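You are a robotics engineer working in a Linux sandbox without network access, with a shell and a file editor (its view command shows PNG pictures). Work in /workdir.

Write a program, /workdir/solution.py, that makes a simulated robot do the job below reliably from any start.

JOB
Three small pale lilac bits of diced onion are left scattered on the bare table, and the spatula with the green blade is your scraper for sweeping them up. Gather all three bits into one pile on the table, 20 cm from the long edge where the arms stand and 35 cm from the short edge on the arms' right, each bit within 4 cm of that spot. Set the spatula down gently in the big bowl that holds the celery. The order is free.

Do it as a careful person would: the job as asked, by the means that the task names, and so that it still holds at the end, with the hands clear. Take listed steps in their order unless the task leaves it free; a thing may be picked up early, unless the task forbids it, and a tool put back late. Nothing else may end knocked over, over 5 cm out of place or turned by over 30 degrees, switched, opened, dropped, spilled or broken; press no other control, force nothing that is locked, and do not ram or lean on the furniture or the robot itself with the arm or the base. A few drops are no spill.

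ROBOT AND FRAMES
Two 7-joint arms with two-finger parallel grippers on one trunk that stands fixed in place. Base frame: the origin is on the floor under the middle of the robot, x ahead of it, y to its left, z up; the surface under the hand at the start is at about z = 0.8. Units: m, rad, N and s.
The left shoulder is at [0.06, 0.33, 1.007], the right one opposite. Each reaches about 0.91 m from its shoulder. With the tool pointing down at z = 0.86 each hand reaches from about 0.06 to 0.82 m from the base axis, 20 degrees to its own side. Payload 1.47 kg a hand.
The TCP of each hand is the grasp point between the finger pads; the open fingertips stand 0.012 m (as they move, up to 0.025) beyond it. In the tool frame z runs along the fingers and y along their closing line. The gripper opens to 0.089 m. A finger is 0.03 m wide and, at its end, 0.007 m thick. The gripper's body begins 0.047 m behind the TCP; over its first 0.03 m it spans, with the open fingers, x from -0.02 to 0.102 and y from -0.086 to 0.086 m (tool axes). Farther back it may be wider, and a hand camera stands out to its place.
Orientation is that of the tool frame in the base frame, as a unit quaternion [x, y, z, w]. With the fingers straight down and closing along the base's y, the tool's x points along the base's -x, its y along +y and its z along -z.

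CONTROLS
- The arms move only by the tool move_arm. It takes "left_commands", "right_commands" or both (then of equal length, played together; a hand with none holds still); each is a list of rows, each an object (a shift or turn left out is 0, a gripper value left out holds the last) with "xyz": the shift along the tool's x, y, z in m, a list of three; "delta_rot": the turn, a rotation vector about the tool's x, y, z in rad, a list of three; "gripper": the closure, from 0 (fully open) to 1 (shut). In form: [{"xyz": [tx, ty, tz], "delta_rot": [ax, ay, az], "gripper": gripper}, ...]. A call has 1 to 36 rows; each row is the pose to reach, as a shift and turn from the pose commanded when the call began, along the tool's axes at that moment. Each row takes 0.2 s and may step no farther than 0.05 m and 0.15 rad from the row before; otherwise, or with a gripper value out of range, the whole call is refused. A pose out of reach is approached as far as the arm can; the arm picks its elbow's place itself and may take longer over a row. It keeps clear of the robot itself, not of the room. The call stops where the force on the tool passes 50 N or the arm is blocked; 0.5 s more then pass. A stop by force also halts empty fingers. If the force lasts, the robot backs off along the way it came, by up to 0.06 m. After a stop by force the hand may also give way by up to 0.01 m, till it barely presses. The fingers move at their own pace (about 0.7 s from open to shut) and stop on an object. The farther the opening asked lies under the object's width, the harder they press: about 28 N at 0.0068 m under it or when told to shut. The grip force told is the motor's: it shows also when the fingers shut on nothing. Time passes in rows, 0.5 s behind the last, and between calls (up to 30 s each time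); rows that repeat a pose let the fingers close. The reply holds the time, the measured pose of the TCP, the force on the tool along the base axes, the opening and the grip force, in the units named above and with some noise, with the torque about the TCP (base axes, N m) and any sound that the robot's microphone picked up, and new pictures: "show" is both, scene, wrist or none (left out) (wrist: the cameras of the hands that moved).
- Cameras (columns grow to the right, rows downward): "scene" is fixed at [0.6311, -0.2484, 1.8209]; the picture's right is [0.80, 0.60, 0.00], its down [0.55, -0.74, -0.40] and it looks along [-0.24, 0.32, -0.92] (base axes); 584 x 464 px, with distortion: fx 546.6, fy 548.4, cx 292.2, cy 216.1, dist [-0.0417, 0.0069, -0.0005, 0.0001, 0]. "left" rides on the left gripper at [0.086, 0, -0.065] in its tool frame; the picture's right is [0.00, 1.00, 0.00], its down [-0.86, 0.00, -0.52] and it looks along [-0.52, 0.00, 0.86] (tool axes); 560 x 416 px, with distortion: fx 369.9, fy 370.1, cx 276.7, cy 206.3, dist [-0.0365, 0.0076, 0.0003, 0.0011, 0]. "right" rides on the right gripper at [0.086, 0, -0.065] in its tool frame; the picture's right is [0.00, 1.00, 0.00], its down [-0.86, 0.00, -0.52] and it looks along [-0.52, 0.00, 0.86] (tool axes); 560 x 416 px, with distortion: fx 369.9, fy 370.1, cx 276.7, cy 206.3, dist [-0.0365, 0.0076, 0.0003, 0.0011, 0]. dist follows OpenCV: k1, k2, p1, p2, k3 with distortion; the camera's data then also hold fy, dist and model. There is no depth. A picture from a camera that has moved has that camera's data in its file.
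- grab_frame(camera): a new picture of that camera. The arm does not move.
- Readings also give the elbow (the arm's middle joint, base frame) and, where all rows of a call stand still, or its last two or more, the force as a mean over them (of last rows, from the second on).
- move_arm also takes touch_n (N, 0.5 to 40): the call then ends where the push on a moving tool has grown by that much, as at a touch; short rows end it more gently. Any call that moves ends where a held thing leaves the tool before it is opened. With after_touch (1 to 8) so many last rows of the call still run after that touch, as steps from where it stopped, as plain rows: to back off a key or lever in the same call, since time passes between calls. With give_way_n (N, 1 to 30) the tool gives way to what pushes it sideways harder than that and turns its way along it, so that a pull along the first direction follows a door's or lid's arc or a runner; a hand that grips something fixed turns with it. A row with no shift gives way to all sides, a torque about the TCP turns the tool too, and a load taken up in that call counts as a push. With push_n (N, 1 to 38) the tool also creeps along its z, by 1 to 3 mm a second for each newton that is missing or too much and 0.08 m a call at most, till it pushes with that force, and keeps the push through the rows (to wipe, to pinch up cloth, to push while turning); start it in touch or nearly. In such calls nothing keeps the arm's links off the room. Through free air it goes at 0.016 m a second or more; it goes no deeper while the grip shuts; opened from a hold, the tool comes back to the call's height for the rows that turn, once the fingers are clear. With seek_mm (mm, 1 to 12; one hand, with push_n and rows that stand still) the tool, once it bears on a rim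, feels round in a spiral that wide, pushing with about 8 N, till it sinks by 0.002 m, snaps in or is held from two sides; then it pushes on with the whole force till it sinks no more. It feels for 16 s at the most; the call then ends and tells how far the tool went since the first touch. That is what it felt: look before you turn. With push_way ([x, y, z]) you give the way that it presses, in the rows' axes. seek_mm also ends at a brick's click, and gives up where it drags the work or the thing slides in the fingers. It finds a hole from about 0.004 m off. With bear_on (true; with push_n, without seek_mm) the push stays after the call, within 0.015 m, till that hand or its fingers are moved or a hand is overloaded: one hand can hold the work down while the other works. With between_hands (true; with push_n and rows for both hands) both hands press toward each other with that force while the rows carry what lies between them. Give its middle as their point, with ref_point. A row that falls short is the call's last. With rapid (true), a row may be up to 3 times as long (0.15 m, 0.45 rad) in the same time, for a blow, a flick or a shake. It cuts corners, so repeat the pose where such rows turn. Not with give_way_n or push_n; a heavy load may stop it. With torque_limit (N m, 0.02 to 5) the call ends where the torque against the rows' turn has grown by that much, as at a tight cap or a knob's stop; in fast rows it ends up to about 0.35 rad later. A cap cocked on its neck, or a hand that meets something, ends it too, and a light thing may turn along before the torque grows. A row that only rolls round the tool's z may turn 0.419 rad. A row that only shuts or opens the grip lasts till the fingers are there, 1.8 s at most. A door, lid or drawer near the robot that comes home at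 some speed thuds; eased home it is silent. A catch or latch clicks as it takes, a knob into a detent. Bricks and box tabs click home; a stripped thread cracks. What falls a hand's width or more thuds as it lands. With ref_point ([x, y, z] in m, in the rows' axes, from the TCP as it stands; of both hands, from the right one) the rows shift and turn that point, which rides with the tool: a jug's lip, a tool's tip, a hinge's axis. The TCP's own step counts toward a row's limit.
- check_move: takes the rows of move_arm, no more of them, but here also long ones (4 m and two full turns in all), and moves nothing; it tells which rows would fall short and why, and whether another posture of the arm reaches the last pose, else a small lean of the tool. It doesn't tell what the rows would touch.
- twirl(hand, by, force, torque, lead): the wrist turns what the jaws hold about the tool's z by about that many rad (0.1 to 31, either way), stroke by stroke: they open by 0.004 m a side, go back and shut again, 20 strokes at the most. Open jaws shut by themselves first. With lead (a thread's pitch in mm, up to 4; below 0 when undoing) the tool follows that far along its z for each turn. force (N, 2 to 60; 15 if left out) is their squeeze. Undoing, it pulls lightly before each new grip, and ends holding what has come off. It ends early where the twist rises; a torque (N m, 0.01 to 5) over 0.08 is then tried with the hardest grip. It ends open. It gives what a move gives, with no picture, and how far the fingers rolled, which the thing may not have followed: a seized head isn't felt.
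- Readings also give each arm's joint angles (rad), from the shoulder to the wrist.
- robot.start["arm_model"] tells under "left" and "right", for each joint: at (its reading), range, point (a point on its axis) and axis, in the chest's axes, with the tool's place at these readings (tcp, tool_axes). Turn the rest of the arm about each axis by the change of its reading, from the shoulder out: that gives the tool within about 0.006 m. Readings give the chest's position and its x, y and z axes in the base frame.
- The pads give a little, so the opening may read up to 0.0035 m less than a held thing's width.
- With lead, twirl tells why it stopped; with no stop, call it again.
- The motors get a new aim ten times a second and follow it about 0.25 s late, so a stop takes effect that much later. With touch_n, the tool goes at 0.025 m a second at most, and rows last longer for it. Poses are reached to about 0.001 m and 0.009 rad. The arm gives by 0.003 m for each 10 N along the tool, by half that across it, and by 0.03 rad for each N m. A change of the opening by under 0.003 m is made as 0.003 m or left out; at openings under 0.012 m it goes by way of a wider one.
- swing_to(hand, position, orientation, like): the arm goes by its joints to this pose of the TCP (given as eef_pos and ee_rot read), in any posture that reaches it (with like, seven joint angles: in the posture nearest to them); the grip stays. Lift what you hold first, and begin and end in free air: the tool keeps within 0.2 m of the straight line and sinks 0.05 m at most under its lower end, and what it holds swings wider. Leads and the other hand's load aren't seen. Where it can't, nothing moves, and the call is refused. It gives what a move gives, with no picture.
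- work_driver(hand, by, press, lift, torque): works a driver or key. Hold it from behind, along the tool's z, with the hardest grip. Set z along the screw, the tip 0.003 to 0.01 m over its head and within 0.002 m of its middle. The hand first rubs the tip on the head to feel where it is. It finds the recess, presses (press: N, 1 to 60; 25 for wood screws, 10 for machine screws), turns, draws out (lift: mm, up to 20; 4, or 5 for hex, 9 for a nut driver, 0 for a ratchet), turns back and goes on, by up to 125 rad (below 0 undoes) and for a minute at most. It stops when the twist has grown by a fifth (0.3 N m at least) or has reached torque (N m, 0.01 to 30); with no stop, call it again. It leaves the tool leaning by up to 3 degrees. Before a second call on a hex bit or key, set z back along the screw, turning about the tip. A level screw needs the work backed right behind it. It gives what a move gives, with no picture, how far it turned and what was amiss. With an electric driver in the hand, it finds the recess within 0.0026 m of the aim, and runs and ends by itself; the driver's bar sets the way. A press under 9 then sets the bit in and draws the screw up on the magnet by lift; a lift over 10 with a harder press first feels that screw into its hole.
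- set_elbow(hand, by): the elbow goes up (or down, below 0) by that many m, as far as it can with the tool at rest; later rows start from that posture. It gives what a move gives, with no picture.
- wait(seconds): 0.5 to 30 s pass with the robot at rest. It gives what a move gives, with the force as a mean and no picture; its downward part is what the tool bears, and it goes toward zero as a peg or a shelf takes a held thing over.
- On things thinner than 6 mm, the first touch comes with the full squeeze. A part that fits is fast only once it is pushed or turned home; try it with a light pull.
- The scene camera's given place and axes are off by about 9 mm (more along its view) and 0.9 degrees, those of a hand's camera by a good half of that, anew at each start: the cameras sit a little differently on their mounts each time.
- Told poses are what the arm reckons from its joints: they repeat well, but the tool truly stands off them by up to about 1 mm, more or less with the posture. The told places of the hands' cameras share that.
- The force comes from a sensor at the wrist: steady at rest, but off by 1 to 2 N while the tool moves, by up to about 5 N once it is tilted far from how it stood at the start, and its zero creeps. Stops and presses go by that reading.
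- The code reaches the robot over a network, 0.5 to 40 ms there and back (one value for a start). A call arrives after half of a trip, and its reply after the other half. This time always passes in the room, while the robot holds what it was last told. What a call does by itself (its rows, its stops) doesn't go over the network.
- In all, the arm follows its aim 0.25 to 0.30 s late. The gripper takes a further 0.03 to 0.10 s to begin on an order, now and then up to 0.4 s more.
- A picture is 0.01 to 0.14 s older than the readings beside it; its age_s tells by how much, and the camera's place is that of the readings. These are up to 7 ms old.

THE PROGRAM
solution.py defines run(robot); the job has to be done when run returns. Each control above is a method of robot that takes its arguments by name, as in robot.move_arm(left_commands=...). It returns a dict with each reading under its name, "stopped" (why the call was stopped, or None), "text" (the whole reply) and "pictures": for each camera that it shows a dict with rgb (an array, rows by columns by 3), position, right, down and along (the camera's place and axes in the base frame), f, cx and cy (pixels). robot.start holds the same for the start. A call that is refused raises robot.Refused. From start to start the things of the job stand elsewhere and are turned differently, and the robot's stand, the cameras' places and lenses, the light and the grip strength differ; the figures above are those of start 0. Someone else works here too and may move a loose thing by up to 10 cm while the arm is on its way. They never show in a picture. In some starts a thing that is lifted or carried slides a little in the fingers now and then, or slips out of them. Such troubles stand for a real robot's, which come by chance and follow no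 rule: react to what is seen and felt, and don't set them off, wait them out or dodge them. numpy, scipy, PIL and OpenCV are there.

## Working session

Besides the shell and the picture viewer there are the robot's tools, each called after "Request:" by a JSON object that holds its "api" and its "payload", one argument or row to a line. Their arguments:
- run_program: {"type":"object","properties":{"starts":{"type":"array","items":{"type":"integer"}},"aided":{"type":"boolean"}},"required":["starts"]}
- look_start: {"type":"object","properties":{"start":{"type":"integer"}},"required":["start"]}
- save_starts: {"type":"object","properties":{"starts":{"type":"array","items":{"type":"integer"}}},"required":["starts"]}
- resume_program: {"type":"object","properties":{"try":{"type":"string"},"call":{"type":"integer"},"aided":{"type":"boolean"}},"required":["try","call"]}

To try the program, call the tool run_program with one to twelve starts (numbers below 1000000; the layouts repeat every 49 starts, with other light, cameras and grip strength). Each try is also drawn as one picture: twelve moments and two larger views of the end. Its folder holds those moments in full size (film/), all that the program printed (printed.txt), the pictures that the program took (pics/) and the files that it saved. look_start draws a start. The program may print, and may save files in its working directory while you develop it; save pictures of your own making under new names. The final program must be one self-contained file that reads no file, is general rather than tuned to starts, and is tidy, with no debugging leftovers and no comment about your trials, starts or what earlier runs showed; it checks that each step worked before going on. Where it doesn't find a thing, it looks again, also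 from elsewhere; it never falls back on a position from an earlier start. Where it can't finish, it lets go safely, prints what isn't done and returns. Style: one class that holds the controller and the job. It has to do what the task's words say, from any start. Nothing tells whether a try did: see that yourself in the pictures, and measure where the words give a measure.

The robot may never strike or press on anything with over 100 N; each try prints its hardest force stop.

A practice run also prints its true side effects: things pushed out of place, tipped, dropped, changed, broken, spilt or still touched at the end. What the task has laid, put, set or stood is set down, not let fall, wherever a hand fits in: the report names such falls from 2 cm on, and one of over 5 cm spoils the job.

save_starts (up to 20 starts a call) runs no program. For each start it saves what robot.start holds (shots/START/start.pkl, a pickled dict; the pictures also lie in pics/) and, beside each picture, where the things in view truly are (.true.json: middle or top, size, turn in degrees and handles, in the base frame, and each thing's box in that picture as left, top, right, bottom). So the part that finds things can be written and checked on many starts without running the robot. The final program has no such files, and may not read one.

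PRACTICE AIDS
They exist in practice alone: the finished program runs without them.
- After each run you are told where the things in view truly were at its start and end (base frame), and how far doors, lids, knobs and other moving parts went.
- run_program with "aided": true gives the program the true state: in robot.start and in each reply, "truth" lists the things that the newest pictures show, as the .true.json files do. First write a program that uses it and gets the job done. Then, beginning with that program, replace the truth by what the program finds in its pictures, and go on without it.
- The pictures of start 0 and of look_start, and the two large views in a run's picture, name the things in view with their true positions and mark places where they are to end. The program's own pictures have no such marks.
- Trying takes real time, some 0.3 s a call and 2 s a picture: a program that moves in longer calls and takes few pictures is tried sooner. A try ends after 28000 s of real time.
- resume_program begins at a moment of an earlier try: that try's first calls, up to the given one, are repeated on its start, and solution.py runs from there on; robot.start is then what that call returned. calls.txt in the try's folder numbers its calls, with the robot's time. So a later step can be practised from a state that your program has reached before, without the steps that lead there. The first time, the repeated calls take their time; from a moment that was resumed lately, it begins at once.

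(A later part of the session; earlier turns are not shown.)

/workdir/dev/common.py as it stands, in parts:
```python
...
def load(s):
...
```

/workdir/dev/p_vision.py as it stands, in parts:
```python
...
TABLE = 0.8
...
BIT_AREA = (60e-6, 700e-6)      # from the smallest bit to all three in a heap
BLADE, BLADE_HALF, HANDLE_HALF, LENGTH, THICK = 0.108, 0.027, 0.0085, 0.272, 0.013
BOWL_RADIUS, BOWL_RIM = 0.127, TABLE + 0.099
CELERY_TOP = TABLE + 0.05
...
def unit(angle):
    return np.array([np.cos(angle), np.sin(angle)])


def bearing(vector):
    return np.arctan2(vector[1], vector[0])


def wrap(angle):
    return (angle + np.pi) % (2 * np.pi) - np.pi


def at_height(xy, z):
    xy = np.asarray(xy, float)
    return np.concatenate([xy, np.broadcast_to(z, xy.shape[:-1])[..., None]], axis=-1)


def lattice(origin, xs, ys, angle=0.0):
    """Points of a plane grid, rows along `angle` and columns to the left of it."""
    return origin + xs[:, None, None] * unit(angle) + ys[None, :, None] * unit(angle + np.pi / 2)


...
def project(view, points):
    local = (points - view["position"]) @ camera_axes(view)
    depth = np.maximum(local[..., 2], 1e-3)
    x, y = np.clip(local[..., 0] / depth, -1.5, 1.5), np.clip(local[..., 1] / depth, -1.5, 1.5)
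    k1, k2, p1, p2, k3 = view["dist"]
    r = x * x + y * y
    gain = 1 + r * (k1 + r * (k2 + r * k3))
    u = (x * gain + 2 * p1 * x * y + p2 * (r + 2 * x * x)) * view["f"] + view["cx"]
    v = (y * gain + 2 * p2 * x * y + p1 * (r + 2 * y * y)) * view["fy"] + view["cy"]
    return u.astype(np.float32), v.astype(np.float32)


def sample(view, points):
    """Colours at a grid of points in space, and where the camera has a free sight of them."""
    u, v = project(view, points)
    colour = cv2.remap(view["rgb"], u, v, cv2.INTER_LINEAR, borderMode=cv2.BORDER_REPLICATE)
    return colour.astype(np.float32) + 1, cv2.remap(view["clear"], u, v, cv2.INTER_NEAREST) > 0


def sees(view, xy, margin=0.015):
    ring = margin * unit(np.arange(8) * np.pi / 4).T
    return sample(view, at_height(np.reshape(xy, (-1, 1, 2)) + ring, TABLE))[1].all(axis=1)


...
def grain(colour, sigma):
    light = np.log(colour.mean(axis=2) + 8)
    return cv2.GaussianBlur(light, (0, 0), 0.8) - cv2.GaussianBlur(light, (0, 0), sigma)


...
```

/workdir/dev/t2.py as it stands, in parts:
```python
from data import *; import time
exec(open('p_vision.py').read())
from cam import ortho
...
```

```bash
cd /workdir/dev; cat > p_find.py <<'E'


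# ---------------------------------------------------------------- finding things

def plank_angle(views, cell=0.002):
    """How the table's long side is turned, from the joints between its planks."""
    def sharpness(angle):
        total = 0.0
        for view in views:
            grid = lattice(view["position"][:2], np.arange(-0.2, 0.2, cell), np.arange(-0.1, 0.1, 2 * cell), angle)
            light = np.log(sample(view, at_height(grid, TABLE))[0].mean(axis=2))
            total += np.sum(np.median(np.diff(light, axis=0), axis=1) ** 2)
        return total

    coarse = max(np.radians(np.arange(-15, 16)), key=sharpness)
    return max(coarse + np.radians(np.arange(-1, 1.1, 0.2)), key=sharpness)


def edge_offset(views, inward, across, along):
    """Where the table begins, measured from the base's origin in the direction `inward`.

    Top views from different places agree on the table and disagree on whatever lies below it.
    The edge is the sharpest shared line close to where they begin to agree.
    """
    cell = 0.0015
    offsets = np.arange(*across, cell)
    grid = at_height(lattice(np.zeros(2), offsets, np.arange(*along, cell), inward), TABLE)
    tops = []
    for view in views:
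        colour, seen = sample(view, grid)
        step = np.gradient(cv2.GaussianBlur(np.log(colour + 8), (0, 0), 1.0), axis=0)
        tops.append((view["position"][0], np.tanh(grain(colour, 3) / 0.02), np.tanh(step / 0.05),
                     ndimage.minimum_filter(seen, 7)))
    shared, energy, line, cells = np.zeros((4, len(offsets)))
    for (x1, grain1, step1, seen1), (x2, grain2, step2, seen2) in itertools.combinations(tops, 2):
        if abs(x1 - x2) > 0.09:
            both = seen1 & seen2
            shared += (both * grain1 * grain2).sum(axis=1)
            energy += (both * (grain1 ** 2 + grain2 ** 2) / 2).sum(axis=1)
            line += (both * (step1 * step2).sum(axis=2)).sum(axis=1)
            cells += both.sum(axis=1)
    known = cells > 60
    if known.sum() < 60:
        return None
    agreement = shared / (energy + 1e-6)
    level = np.percentile(agreement[known], 75)
    rough = offsets[np.cumsum(np.where(known, agreement - level / 2, 0)).argmin()]
    outside = known & (offsets < rough)
    if level < 0.25 or outside.sum() < 10:
        return None
    close = known & (offsets > rough - 0.008) & (offsets < rough + 0.02)
    return offsets[close][(line[close] / cells[close]).argmax()]


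def find_table(views):
    """The table's near right corner and the turn of its edges, or None."""
    angle = plank_angle(views)
    near = edge_offset(views, angle, (0.06, 0.42), (-0.38, 0.4))
    if near is None:
        return None
    right = edge_offset(views, angle + np.pi / 2, (-0.75, -0.25), (-near - 0.45, -near - 0.03))
    if right is None:
        return None
    return near * unit(angle) + right * unit(angle + np.pi / 2), angle


def find_bits(view, cell=0.001):
    """Small pale bluish patches on plain table, each as its middle, area and points."""
    reach = 1.1 * (view["position"][2] - TABLE)
    middle = view["position"] + view["along"] * (TABLE - view["position"][2]) / view["along"][2]
    grid = lattice(middle[:2], np.arange(-reach, reach, cell), np.arange(-reach, reach, cell))
    colour, seen = sample(view, at_height(grid, TABLE + 0.0025))
    blue = cv2.GaussianBlur(colour[..., 2], (0, 0), 0.8)
    ground = cv2.medianBlur(np.clip(blue, 1, 255).astype(np.uint8), 55).astype(np.float32)
    pale = (colour[..., 2] > 0.9 * colour[..., :2].max(axis=2)) & (colour.min(axis=2) > 0.6 * colour[..., 2])
    labels, _ = ndimage.label(seen & pale & (blue > np.minimum(1.4 * ground + 10, ground + 55)))
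    bits = []
    for index, box in enumerate(ndimage.find_objects(labels), 1):
        box = tuple(slice(max(part.start - 10, 0), part.stop + 10) for part in box)
        patch = labels[box] == index
        if not BIT_AREA[0] < patch.sum() * cell ** 2 < 2 * BIT_AREA[1]:
            continue
        gap = ndimage.distance_transform_edt(~patch)
        if not seen[box][gap < 4].all():
            continue
        around = np.median(blue[box][(gap > 3) & (gap < 9)])
        top = np.percentile(blue[box][patch], 60)
        patch &= ndimage.binary_opening(blue[box] > (top + around) / 2, iterations=1)
        area, points = patch.sum() * cell ** 2, grid[box][patch]
        if top < min(1.6 * around, around + 70) or not BIT_AREA[0] < area < BIT_AREA[1]:
            continue
        narrow, long = np.sqrt(12 * np.linalg.eigvalsh(np.cov(points.T)))
        if narrow > 0.0045 and long < 0.013 + 0.002 * np.sqrt(area / 1e-6) * 1.5:
            bits.append({"xy": points.mean(axis=0), "area": area, "points": points})
    return bits


def greenness(colour):
    return np.log((colour[..., 1] + 5) / (np.maximum(colour[..., 0], colour[..., 2]) + 5))


def green_patches(view, z, cell=0.002):
    """The points of each green patch, taken to lie at height z."""
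    grid = lattice(view["position"][:2], np.arange(-0.5, 0.5, cell), np.arange(-0.5, 0.5, cell))
    colour, seen = sample(view, at_height(grid, z))
    green = seen & (cv2.GaussianBlur(greenness(colour), (0, 0), 1) > 0.09) & (colour[..., 1] > 55)
    labels, count = ndimage.label(ndimage.binary_opening(green, iterations=2))
    patches = [grid[labels == index] for index in range(1, count + 1)]
    return [patch for patch in patches if len(patch) * cell ** 2 > 7e-4]


def spatula_fit(view, neck, angle, slope=0.0):
    """How well a green blade and a pale handle show for a spatula whose neck is at `neck`."""
    forward = np.append(unit(angle) * np.cos(slope), -np.sin(slope))
    aside = np.append(unit(angle + np.pi / 2), 0)

    def look(xs, ys):
        points = neck + np.reshape(xs, (-1, 1, 1)) * forward + np.reshape(ys, (1, -1, 1)) * aside
        return sample(view, points)

    def green(xs, ys):
        colour, seen = look(xs, ys)
        return np.mean(np.where(seen, np.clip(greenness(colour) / 0.12, 0, 1), 0.5))

    steps = np.array([0.0008, 0.002, 0.004])
    sides, middle = np.linspace(0.035, 0.095, 7), np.linspace(-0.008, 0.008, 3)
    inside, outside = BLADE_HALF - steps, BLADE_HALF + steps
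    blade = (2 * green(sides, np.r_[-inside, middle, inside]) - 2 * green(sides, np.r_[-outside, outside])
             + green(np.r_[steps, BLADE - steps], middle) - green(np.r_[-steps, BLADE + steps], middle)) / 3
    inside, outside = HANDLE_HALF - steps, HANDLE_HALF + steps
    colour, seen = look(np.linspace(-0.008, BLADE - LENGTH + 0.022, 16), np.r_[-inside, inside, -outside, outside])
    red = np.log(colour[..., 0])
    contrast = np.clip((red[:, :6].mean(axis=1) - red[:, 6:].mean(axis=1)) / 0.8, -0.3, 1)
    handle = np.mean(np.where(seen.all(axis=1), contrast, 0))
    return blade, handle


def find_spatula(view):
    """The spatula lying flat: its neck, the bearing of its blade and a score; or None."""
    height = TABLE + THICK * 0.6
    best = None
    for patch in green_patches(view, height):
        def score(guess):
            return -sum(spatula_fit(view, at_height(guess[:2], height), guess[2]))

        starts = [np.append(patch.mean(axis=0) - 0.058 * unit(angle), angle)
                  for angle in np.radians(np.arange(0, 360, 3))]
        start = min(starts, key=score)
        simplex = start + np.vstack([np.zeros(3), np.diag([0.004, 0.004, 0.03])])
        guess = minimize(score, start, method="Nelder-Mead",
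                         options={"initial_simplex": simplex, "xatol": 2e-4, "fatol": 1e-3}).x
        blade, handle = spatula_fit(view, at_height(guess[:2], height), guess[2])
        if blade > 0.45 and handle > 0.12 and (best is None or blade + handle > best["score"]):
            best = {"neck": guess[:2], "angle": guess[2], "score": blade + handle}
    return best


def find_bowl(view, cell=0.002):
    """The bowl with the celery: its middle, the bearing of the longest stalk and a score; or None."""
    patches = green_patches(view, CELERY_TOP - 0.01)
    if not patches:
        return None
    stalk = max(patches, key=lambda patch: np.linalg.eigvalsh(np.cov(patch.T))[1])
    spread, axes = np.linalg.eigh(np.cov(stalk.T))
    if np.sqrt(12 * spread[1]) < 0.125:
        return None
    size, slack = round(BOWL_RADIUS / cell), 30
    steps = cell * np.arange(-size - slack, size + slack + 1)
    grid = lattice(stalk.mean(axis=0), steps, steps)
    colour, seen = sample(view, at_height(grid, BOWL_RIM))
    gx, gy = np.gradient(cv2.GaussianBlur(np.log(colour + 8), (0, 0), 0.7), axis=(0, 1))
    seen = ndimage.minimum_filter(seen, 5)
    votes, span = 0.0, 2 * slack + 1
    bearings = np.radians(np.arange(0, 360, 4))
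    for angle in bearings:
        i, j = np.round(size + BOWL_RADIUS / cell * unit(angle)).astype(int)
        window = np.s_[i:i + span, j:j + span]
        radial = np.linalg.norm(gx[window] * np.cos(angle) + gy[window] * np.sin(angle), axis=2)
        round_about = np.linalg.norm(gy[window] * np.cos(angle) - gx[window] * np.sin(angle), axis=2)
        votes = votes + seen[window] * np.clip((radial - round_about) / 0.1, 0, 1) / len(bearings)
    votes = ndimage.gaussian_filter(votes, 0.8)
    i, j = np.unravel_index(votes.argmax(), votes.shape)
    if votes[i, j] < 0.25:
        return None
    return {"xy": grid[size + i, size + j], "stalk": bearing(axes[:, 1]), "score": votes[i, j]}


def bare_wood(view, points):
    """Which sight lines through a grid of points end on wood, and where they reach the table."""
    colour, seen = sample(view, points)
    colour = cv2.GaussianBlur(colour, (0, 0), 0.8)
    warmth = np.log((colour[..., 0] + 5) / (colour[..., 2] + 5))
    rays = points - view["position"]
    ends = view["position"][:2] + rays[..., :2] * (TABLE - view["position"][2]) / rays[..., 2:]
    return warmth, colour.mean(axis=2), seen, ends
E
cat > t3.py <<'E'
import pickle,time
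exec(open('p_vision.py').read()); exec(open('p_find.py').read())
D=pickle.load(open('cal.pkl','rb'))
for s,(V,th) in D.items():
    T=np.array([t for t in th if 'table' in t['name']][0]['top'][:2])-[0.56,0.92]
    t0=time.time(); a=plank_angle(V[2:]); n=edge_offset(V[2:],a,(0.06,0.42),(-0.38,0.4)); r=edge_offset(V[2:],a+np.pi/2,(-0.75,-0.25),(-T[0]-0.45,-T[0]-0.03))
    o=f'{s} ang {np.degrees(a):.1f} near {n and round(n-T[0],3)} right {r and round(r-T[1],3)} '
    S=[t for t in th if 'spat' in t['name']][0]; y=np.radians(S['yaw']); nk=np.array(S['centre'][:2])+0.027*unit(y)
    B=[t for t in th if 'enamel' in t['name']][0]
    bits=np.array([t['centre'][:2] for t in th if 'onion p' in t['name'] and t['size'][0]>0.015])
    sp=[];bw=[];fp=[];miss=[]
    for k,v in enumerate(V):
        f=find_spatula(v)
        if f: d=f['neck']-nk; sp.append((k,round(f['score'],2),round(d@unit(y)*1e3),round(d@unit(y+np.pi/2)*1e3),round(np.degrees(wrap(f['angle']-y)))))
        f=find_bowl(v)
        if f: bw.append((k,round(f['score'],2),((f['xy']-B['centre'][:2])*1e3).round().astype(int).tolist()))
        F=find_bits(v)
        for f in F:
            if np.linalg.norm(bits-f['xy'],axis=1).min()>0.006: fp.append((k,f['xy'].round(2).tolist(),round(f['area']*1e6)))
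        for b in bits:
            if sees(v,b)[0] and not any(np.linalg.norm(f['xy']-b)<0.006 for f in F): miss.append((k,b.tolist()))
    print((o+f'S{sp} B{bw} FP{fp} miss{miss}').replace('np.float64','').replace('np.float32','').replace(', ',','),'%.0fs'%(time.time()-t0))
E
python3 t3.py
```

```text
20 ang -0.0 near None right 0.004 S[(2,(1.72),-3,1,1)] B[(0,(0.88),[0,1]),(3,(0.75),[2,0])] FP[(0,[0.8,0.27],66),(0,[0.92,0.35],495),(0,[0.95,0.34],83),(0,[0.97,0.35],125),(0,[0.98,0.34],456),(0,[0.98,0.39],69),(0,[0.98,0.36],106),(1,[0.8,-0.18],427),(1,[0.82,-0.17],104),(7,[0.69,-0.18],113),(7,[0.92,-0.12],203),(8,[0.68,-0.15],160),(8,[0.75,-0.13],470),(8,[0.76,-0.09],152),(8,[0.88,-0.18],114),(8,[0.93,-0.13],651)] miss[] 4s
26 ang -0.2 near None right 0.004 S[(0,(1.76),0,1,0),(2,(1.85),0,1,0),(3,(1.65),0,0,0)] B[(0,(0.86),[2,-1]),(3,(0.57),[1,-1])] FP[(0,[0.92,0.3],652),(0,[0.96,0.3],126),(0,[0.98,0.31],160),(0,[0.99,0.29],220),(1,[0.79,-0.24],171),(1,[0.81,-0.24],105),(1,[0.97,-0.18],613),(2,[0.08,0.27],384),(3,[0.92,0.28],107),(7,[0.69,-0.24],110),(7,[0.92,-0.19],201),(8,[0.88,-0.26],115),(8,[0.91,-0.25],129),(8,[0.93,-0.18],252)] miss[] 4s
35 ang -0.0 near 0.004 right 0.003 S[(0,(1.0),-3,-1,1),(3,(1.79),-1,0,1),(4,(1.46),-14,-3,0)] B[(3,(0.4),[1,-3])] FP[(0,[0.91,0.17],119),(0,[1.02,0.31],541),(0,[1.02,0.25],678),(0,[1.04,0.28],140),(1,[0.93,-0.31],240),(1,[0.95,-0.3],143),(2,[0.22,0.07],224),(2,[0.21,0.17],125),(6,[0.21,-0.15],129),(8,[0.81,-0.27],132),(9,[0.24,-0.28],261),(10,[0.23,-0.28],218)] miss[] 4s
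46 ang -0.0 near 0.003 right 0.003 S[(0,(1.03),-1,-1,0),(2,(1.88),0,0,-1)] B[(0,(0.59),[2,0]),(3,(0.78),[1,0])] FP[(1,[0.85,-0.13],540),(1,[0.87,-0.11],164),(1,[1.02,-0.06],336),(7,[0.75,-0.12],119),(7,[0.97,-0.18],127),(8,[0.74,-0.11],276),(8,[0.99,-0.08],335)] miss[] 4s
5 ang -0.0 near None right 0.004 S[(0,(1.8),0,0,1),(2,(1.87),-1,-1,0),(3,(1.84),-1,-1,0)] B[(0,(0.53),[-1,2]),(3,(0.79),[2,-2])] FP[(0,[0.82,0.27],302),(1,[0.79,-0.18],405),(1,[0.81,-0.17],99),(1,[0.96,-0.11],319),(3,[0.36,0.26],132),(3,[0.67,0.18],112),(3,[0.73,0.26],340),(3,[0.77,0.19],113),(7,[0.69,-0.18],111),(7,[0.92,-0.12],247),(8,[0.68,-0.15],95),(8,[0.75,-0.17],669),(8,[0.75,-0.14],416),(8,[0.88,-0.18],115),(8,[0.93,-0.12],493)] miss[] 4s
7 ang -0.0 near None right 0.002 S[(0,(1.52),2,1,0),(4,(1.87),1,1,0)] B[(0,(0.6),[1,-1]),(3,(0.86),[0,0])] FP[(0,[0.8,0.31],132),(0,[0.91,0.46],543),(0,[0.92,0.4],649),(0,[0.91,0.44],72),(0,[0.94,0.43],176),(0,[0.95,0.46],330),(0,[0.95,0.39],114),(0,[0.97,0.4],170),(0,[0.97,0.52],126),(0,[0.98,0.41],75),(0,[0.99,0.38],351),(0,[0.98,0.5],76),(0,[0.99,0.52],129),(1,[0.8,-0.14],179),(1,[0.82,-0.13],97),(1,[0.97,-0.07],367),(3,[0.67,0.24],90),(3,[0.73,0.32],273),(3,[0.76,0.24],69),(7,[0.69,-0.12],102),(7,[0.9,-0.18],132),(7,[0.92,-0.08],466),(7,[0.93,-0.18],98),(8,[0.75,-0.12],599),(8,[0.76,-0.08],408),(8,[0.88,-0.11],116),(8,[0.94,-0.08],456)] miss[] 4s
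1 ang -0.0 near None right 0.003 S[(0,(1.52),-1,-1,0),(2,(1.73),-2,-1,0),(3,(1.1),-3,0,2)] B[(0,(0.91),[1,-1]),(3,(0.77),[2,1])] FP[(0,[0.8,0.22],303),(0,[0.92,0.3],543),(0,[0.96,0.29],90),(0,[0.98,0.31],130),(0,[0.99,0.29],448),(1,[0.79,-0.22],585),(1,[0.81,-0.21],300),(1,[0.96,-0.15],469),(3,[0.67,0.14],82),(3,[0.73,0.22],266),(7,[0.69,-0.25],113),(8,[0.69,-0.21],122),(8,[0.9,-0.25],104),(8,[0.93,-0.17],276)] miss[] 4s
13 ang -0.0 near None right 0.001 S[(0,(1.73),-1,-2,-1),(1,(1.13),1,0,-1),(2,(1.85),-2,-3,0),(3,(1.48),-1,-1,0)] B[(0,(0.82),[-1,-1]),(3,(0.82),[-2,0])] FP[(0,[0.8,0.27],123),(0,[0.95,0.35],111),(0,[0.97,0.36],138),(0,[0.98,0.34],414),(1,[0.86,-0.16],252),(1,[0.96,-0.11],516),(3,[0.73,0.27],96),(7,[0.7,-0.19],128),(7,[0.93,-0.13],193),(8,[0.69,-0.16],299),(8,[0.91,-0.17],110)] miss[] 4s
16 ang -0.0 near 0.003 right 0.002 S[(2,(1.76),1,-1,1),(4,(1.79),2,-1,0),(5,(1.88),1,-1,0)] B[(3,(0.76),[0,-1])] FP[(0,[0.85,0.26],139),(0,[0.97,0.41],516),(0,[0.97,0.35],622),(0,[0.96,0.39],74),(0,[0.99,0.38],161),(0,[1.0,0.41],351),(0,[1.01,0.34],109),(0,[1.02,0.48],133),(0,[1.03,0.35],167),(0,[1.04,0.34],351),(0,[1.04,0.39],150),(0,[1.04,0.46],90),(0,[1.04,0.48],98),(1,[0.86,-0.19],348),(1,[0.88,-0.18],117),(3,[0.78,0.27],117),(7,[0.76,-0.19],117),(8,[0.75,-0.16],325)] miss[] 3s
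17 ang -0.0 near 0.003 right 0.002 S[(0,(1.84),0,-1,-1),(1,(1.56),-2,0,1),(2,(1.87),0,-1,0),(3,(1.69),-1,0,0),(6,(1.27),0,0,0),(7,(1.26),-2,1,1)] B[(0,(0.27),[-69,-4]),(3,(0.7),[0,-2])] FP[(0,[0.87,0.32],88),(1,[0.87,-0.13],584),(1,[0.89,-0.11],189),(1,[0.95,-0.12],296),(3,[0.74,0.37],414),(7,[0.76,-0.13],131),(8,[0.75,-0.1],377),(8,[0.76,-0.14],82)] miss[] 4s
19 ang -0.0 near None right 0.004 S[(0,(1.77),1,0,0),(4,(1.8),0,1,0),(5,(1.65),0,2,1)] B[(0,(0.88),[0,-2]),(3,(0.79),[1,1])] FP[(0,[0.8,0.22],100),(0,[0.92,0.3],656),(0,[0.94,0.34],145),(0,[0.95,0.29],119),(0,[0.97,0.3],176),(0,[0.99,0.29],540),(1,[0.79,-0.23],570),(1,[0.85,-0.22],258),(1,[1.01,-0.25],319),(1,[1.04,-0.29],137),(7,[0.69,-0.25],129),(8,[0.69,-0.21],132),(8,[0.9,-0.25],109)] miss[] 4s
24 ang -0.2 near None right 0.004 S[(0,(1.77),0,-2,-1),(2,(1.82),0,-3,-1),(4,(1.78),0,0,0),(5,(1.82),0,-1,0)] B[(0,(0.59),[-1,-4]),(3,(0.78),[2,-2])] FP[(0,[0.91,0.29],617),(0,[0.94,0.33],126),(0,[0.95,0.28],117),(0,[0.99,0.29],488),(0,[0.97,0.42],108),(0,[0.98,0.31],72),(0,[0.99,0.42],201),(0,[0.99,0.34],150),(0,[1.03,0.35],342),(0,[1.03,0.4],209),(1,[0.8,-0.26],188),(1,[0.82,-0.25],102),(7,[0.69,-0.25],116),(8,[0.69,-0.21],71),(8,[0.9,-0.25],99),(8,[0.93,-0.18],370),(10,[-0.02,-0.26],403)] miss[] 4s
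29 ang -0.0 near None right 0.004 S[(2,(1.38),0,-1,-1),(5,(1.49),0,-1,-1)] B[(0,(0.88),[0,-1]),(3,(0.82),[1,0])] FP[(0,[0.79,0.27],71),(0,[0.95,0.34],123),(0,[0.96,0.35],140),(0,[0.98,0.34],448),(1,[0.81,-0.18],533),(1,[0.83,-0.17],185),(7,[0.69,-0.19],122),(7,[0.92,-0.13],202),(8,[0.69,-0.16],246),(8,[0.9,-0.17],101)] miss[] 4s
33 ang -0.0 near None right 0.003 S[(0,(1.77),-1,-1,0),(2,(1.86),-2,-2,0)] B[(0,(0.62),[0,-2]),(3,(0.73),[1,-3])] FP[(0,[0.82,0.32],74),(0,[0.92,0.41],471),(0,[0.92,0.44],72),(1,[0.78,-0.13],197),(1,[0.8,-0.13],118),(1,[0.96,-0.08],682),(1,[0.96,-0.14],71),(1,[1.01,-0.15],367),(1,[1.04,-0.21],132),(1,[1.07,-0.21],130),(3,[0.68,0.37],381),(7,[0.69,-0.13],120),(8,[0.69,-0.1],265),(10,[-0.02,-0.25],341)] miss[] 4s
36 ang 0.2 near None right -0.0 S[(0,(1.69),-1,-1,-1),(1,(1.77),0,-1,-1),(2,(1.35),0,1,-1),(3,(1.65),0,0,-1),(6,(1.73),1,-1,-1),(7,(1.85),0,-2,-1)] B[(0,(0.78),[2,-1]),(3,(0.8),[0,1])] FP[(0,[0.8,0.22],127),(0,[0.92,0.36],432),(0,[0.92,0.3],571),(0,[0.91,0.34],67),(0,[0.94,0.33],154),(0,[0.95,0.36],155),(0,[0.94,0.37],97),(0,[0.95,0.29],89),(0,[0.97,0.3],136),(0,[0.99,0.29],462),(0,[0.98,0.34],62),(0,[1.02,0.38],449),(0,[1.03,0.24],111),(0,[1.03,0.35],247),(0,[1.03,-0.03],74),(0,[1.04,-0.01],64),(1,[0.79,-0.23],468),(1,[0.96,-0.17],459),(1,[1.04,-0.0],89),(3,[0.67,0.14],71),(3,[0.74,0.22],72),(7,[0.7,-0.25],134),(8,[0.69,-0.21],151),(8,[0.91,-0.25],126),(8,[0.93,-0.17],262)] miss[] 4s
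39 ang 0.2 near None right 0.002 S[(5,(1.81),1,0,0)] B[(0,(0.6),[-4,-1]),(3,(0.76),[-2,1])] FP[(0,[0.81,0.32],106),(1,[0.8,-0.14],246),(1,[0.82,-0.13],152),(1,[0.88,-0.13],461),(3,[0.68,0.37],409),(7,[0.69,-0.13],119),(8,[0.69,-0.1],287),(8,[0.9,-0.1],115),(8,[0.93,-0.08],212),(10,[-0.02,-0.25],456)] miss[] 4s
44 ang -0.0 near None right 0.002 S[(2,(1.75),-1,1,1),(3,(1.02),-417,-11,84)] B[(0,(0.87),[0,-2]),(3,(0.82),[1,-1])] FP[(0,[0.79,0.27],193),(0,[0.92,0.35],618),(0,[0.93,0.38],155),(0,[0.95,0.34],116),(0,[0.97,0.35],163),(0,[0.99,0.34],428),(0,[0.99,0.39],240),(0,[1.03,0.4],316),(0,[1.03,0.02],80),(0,[1.04,0.05],112),(1,[0.78,-0.18],224),(1,[0.8,-0.18],121),(1,[1.01,-0.2],131),(1,[1.04,-0.26],153),(3,[0.67,0.18],82),(3,[0.73,0.27],172),(7,[0.69,-0.19],126),(7,[0.93,-0.14],201),(8,[0.69,-0.16],286),(8,[0.9,-0.18],101)] miss[] 4s
8 ang -0.0 near None right 0.002 S[(0,(1.48),0,2,1),(2,(1.56),0,1,1),(4,(1.45),0,0,-1),(5,(1.19),0,1,0)] B[(0,(0.75),[2,-1]),(3,(0.83),[0,0])] FP[(0,[0.92,0.41],522),(0,[0.92,0.35],631),(0,[0.94,0.38],148),(0,[0.95,0.41],338),(0,[0.95,0.34],107),(0,[0.97,0.35],190),(0,[0.99,0.33],563),(0,[0.98,0.39],87),(0,[0.99,0.46],77),(1,[0.8,-0.18],232),(1,[0.81,-0.17],110),(1,[0.97,-0.12],663),(1,[0.99,-0.19],88),(7,[0.7,-0.19],117),(7,[0.93,-0.14],295),(8,[0.69,-0.16],266)] miss[] 4s
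```

```bash
cd /workdir && cat dev/p_vision.py
```

```text
"""Sweep three bits of onion into a pile with the spatula, then lay the spatula in the bowl."""
import itertools

import cv2
import numpy as np
from scipy import ndimage
from scipy.optimize import least_squares, minimize
from scipy.spatial.transform import Rotation

TABLE = 0.8
SPOT = (0.20, 0.35)             # the pile's distance from the near and from the right edge
SIDE = {"left": 1, "right": -1}
OTHER = {"left": "right", "right": "left"}
CAMERA = np.array([0.086, 0.0, -0.065])

BIT_COUNT = 3
BIT_AREA = (60e-6, 700e-6)      # from the smallest bit to all three in a heap
BLADE, BLADE_HALF, HANDLE_HALF, LENGTH, THICK = 0.108, 0.027, 0.0085, 0.272, 0.013
BOWL_RADIUS, BOWL_RIM = 0.127, TABLE + 0.099
CELERY_TOP = TABLE + 0.05
TALL = TABLE + 0.175            # height allowed for whatever else stands on the table


# ---------------------------------------------------------------- geometry

def unit(angle):
    return np.array([np.cos(angle), np.sin(angle)])


def bearing(vector):
    return np.arctan2(vector[1], vector[0])


def wrap(angle):
    return (angle + np.pi) % (2 * np.pi) - np.pi


def at_height(xy, z):
    xy = np.asarray(xy, float)
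    return np.concatenate([xy, np.broadcast_to(z, xy.shape[:-1])[..., None]], axis=-1)


def lattice(origin, xs, ys, angle=0.0):
    """Points of a plane grid, rows along `angle` and columns to the left of it."""
    return origin + xs[:, None, None] * unit(angle) + ys[None, :, None] * unit(angle + np.pi / 2)


def axes_of(pose):
    """Tool axes of a pose [x, y, z, heading, pitch, roll].

    With no pitch or roll the fingers point down and the tool's x, the camera's side, lies along
    the heading. Pitch swings the fingers toward the heading; roll turns them about the tool's x.
    """
    angles = np.asarray(pose, float)[..., 3:] * [1, -1, 1] + [0, 0, np.pi]
    return Rotation.from_euler("ZYX", angles).as_matrix()


def pose_with(point, place, heading, pitch=0.0, roll=0.0):
    """The pose that brings `point`, given in the tool frame, to `place`."""
    pose = np.array([0, 0, 0, heading, pitch, roll], float)
    pose[:3] = place - axes_of(pose) @ point
    return pose


def raised(pose, height):
    return pose + [0, 0, height, 0, 0, 0]


def segment_distance(points, start, end):
    line = end - start
    share = np.clip((points - start) @ line / (line @ line), 0, 1)
    return np.linalg.norm(points - start - share[..., None] * line, axis=-1)


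# ---------------------------------------------------------------- pictures

def camera_axes(view):
    return np.column_stack([view["right"], view["down"], view["along"]])


def project(view, points):
    local = (points - view["position"]) @ camera_axes(view)
    depth = np.maximum(local[..., 2], 1e-3)
    x, y = np.clip(local[..., 0] / depth, -1.5, 1.5), np.clip(local[..., 1] / depth, -1.5, 1.5)
    k1, k2, p1, p2, k3 = view["dist"]
    r = x * x + y * y
    gain = 1 + r * (k1 + r * (k2 + r * k3))
    u = (x * gain + 2 * p1 * x * y + p2 * (r + 2 * x * x)) * view["f"] + view["cx"]
    v = (y * gain + 2 * p2 * x * y + p1 * (r + 2 * y * y)) * view["fy"] + view["cy"]
    return u.astype(np.float32), v.astype(np.float32)


def sample(view, points):
    """Colours at a grid of points in space, and where the camera has a free sight of them."""
    u, v = project(view, points)
    colour = cv2.remap(view["rgb"], u, v, cv2.INTER_LINEAR, borderMode=cv2.BORDER_REPLICATE)
    return colour.astype(np.float32) + 1, cv2.remap(view["clear"], u, v, cv2.INTER_NEAREST) > 0


def sees(view, xy, margin=0.015):
    ring = margin * unit(np.arange(8) * np.pi / 4).T
    return sample(view, at_height(np.reshape(xy, (-1, 1, 2)) + ring, TABLE))[1].all(axis=1)


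def make_view(picture, opening, holding):
    """A hand camera's picture, with the part that the fingers and the handle leave clear."""
    view = dict(picture)
    tool = dict(view, position=CAMERA, right=[0, 1, 0], down=[-0.856, 0, -0.517],
                along=[-0.517, 0, 0.856])
    inner, reach = opening / 2 - 0.006, 0.029 - 0.13 * opening
    boxes = [((-0.02, 0.02), (s * inner, s * (inner + 0.03)), (-0.03, reach)) for s in (1, -1)]
    if holding:
        boxes += [((-0.02, 0.12), (-0.016, 0.016), (0.012, 0.03)),
                  ((-0.02, 0.02), (-0.06, 0.06), (-0.03, -0.005))]
    clear = np.zeros(view["rgb"].shape[:2], np.uint8)
    clear[2:-2, 2:-2] = 1
    for box in boxes:
        corners = np.column_stack(project(tool, np.array(list(itertools.product(*box)))))
        cv2.fillConvexPoly(clear, cv2.convexHull(corners.astype(np.int32)), 0)
    view["clear"] = clear
    return view


def remount(view, error):
    """The view with its camera shifted and turned by `error`, given in the camera's axes."""
    axes = camera_axes(view)
    right, down, along = (axes @ Rotation.from_rotvec(error[3:]).as_matrix()).T
    return dict(view, position=view["position"] + axes @ error[:3], right=right, down=down, along=along)


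def carry_over(view, other, xy):
    """Where table points seen in `view` lie if its picture was truly taken as `other`."""
    rays = (at_height(xy, TABLE) - view["position"]) @ camera_axes(view) @ camera_axes(other).T
    return other["position"][:2] + rays[:, :2] * (TABLE - other["position"][2]) / rays[:, 2:]


def grain(colour, sigma):
    light = np.log(colour.mean(axis=2) + 8)
    return cv2.GaussianBlur(light, (0, 0), 0.8) - cv2.GaussianBlur(light, (0, 0), sigma)


def parabola_peak(left, middle, right):
    return 0.5 * (left - right) / min(left - 2 * middle + right, -1e-9)


def match_grain(first, second, half=20, slack=18):
    """Pairs of cells that show the same wood in two top views."""
    (image, seen), (other, other_seen) = first, second
    wide = half + slack
    usable = (ndimage.minimum_filter(seen, 2 * half + 1, mode="constant")
              & ndimage.minimum_filter(other_seen, 2 * wide + 1, mode="constant"))
    pairs = []
    for i, j in np.argwhere(usable[::half, ::half]) * half:
        score = cv2.matchTemplate(other[i - wide:i + wide + 1, j - wide:j + wide + 1],
                                  image[i - half:i + half + 1, j - half:j + half + 1],
                                  cv2.TM_CCOEFF_NORMED)
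        a, b = np.unravel_index(score.argmax(), score.shape)
        if score[a, b] < 0.55 or min(a, b) == 0 or max(a, b) == 2 * slack:
            continue
        fine = parabola_peak(*score[a - 1:a + 2, b]), parabola_peak(*score[a, b - 1:b + 2])
        best = score[a, b]
        score[max(a - 4, 0):a + 5, max(b - 4, 0):b + 5] = -1
        if best - score.max() > 0.04:
            pairs.append([(i, j), (i + a - slack + fine[0], j + b - slack + fine[1])])
    return np.array(pairs)


def mount_errors(views, cell=0.0015):
    """How each hand's camera sits off its told place, from the wood grain in overlapping views."""
    corner = np.array([0.15, -0.6])
    grid = at_height(lattice(corner, np.arange(0, 0.75, cell), np.arange(0, 1.3, cell)), TABLE)
    tops = [(grain(colour, 6), seen) for colour, seen in (sample(view, grid) for view in views)]
    links = []
    for i, j in itertools.combinations(range(len(views)), 2):
        pairs = match_grain(tops[i], tops[j])
        if len(pairs):
            links.append((i, j, corner + cell * pairs[:, 0], corner + cell * pairs[:, 1]))
    spread = np.repeat([0.003, 0.006], 3)

    def errors(guess):
        return {"left": guess[:6] * spread, "right": guess[6:] * spread}

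    def misfit(guess):
        true = [remount(view, errors(guess)[view["hand"]]) for view in views]
        gaps = [carry_over(views[i], true[i], a) - carry_over(views[j], true[j], b)
                for i, j, a, b in links]
        return np.concatenate([gap.ravel() / 0.002 for gap in gaps] + [guess])

    guess = np.zeros(12)
    for loss, scale in (("soft_l1", 1.0), ("cauchy", 0.7)):
        guess = least_squares(misfit, guess, loss=loss, f_scale=scale).x
    return errors(guess)
```

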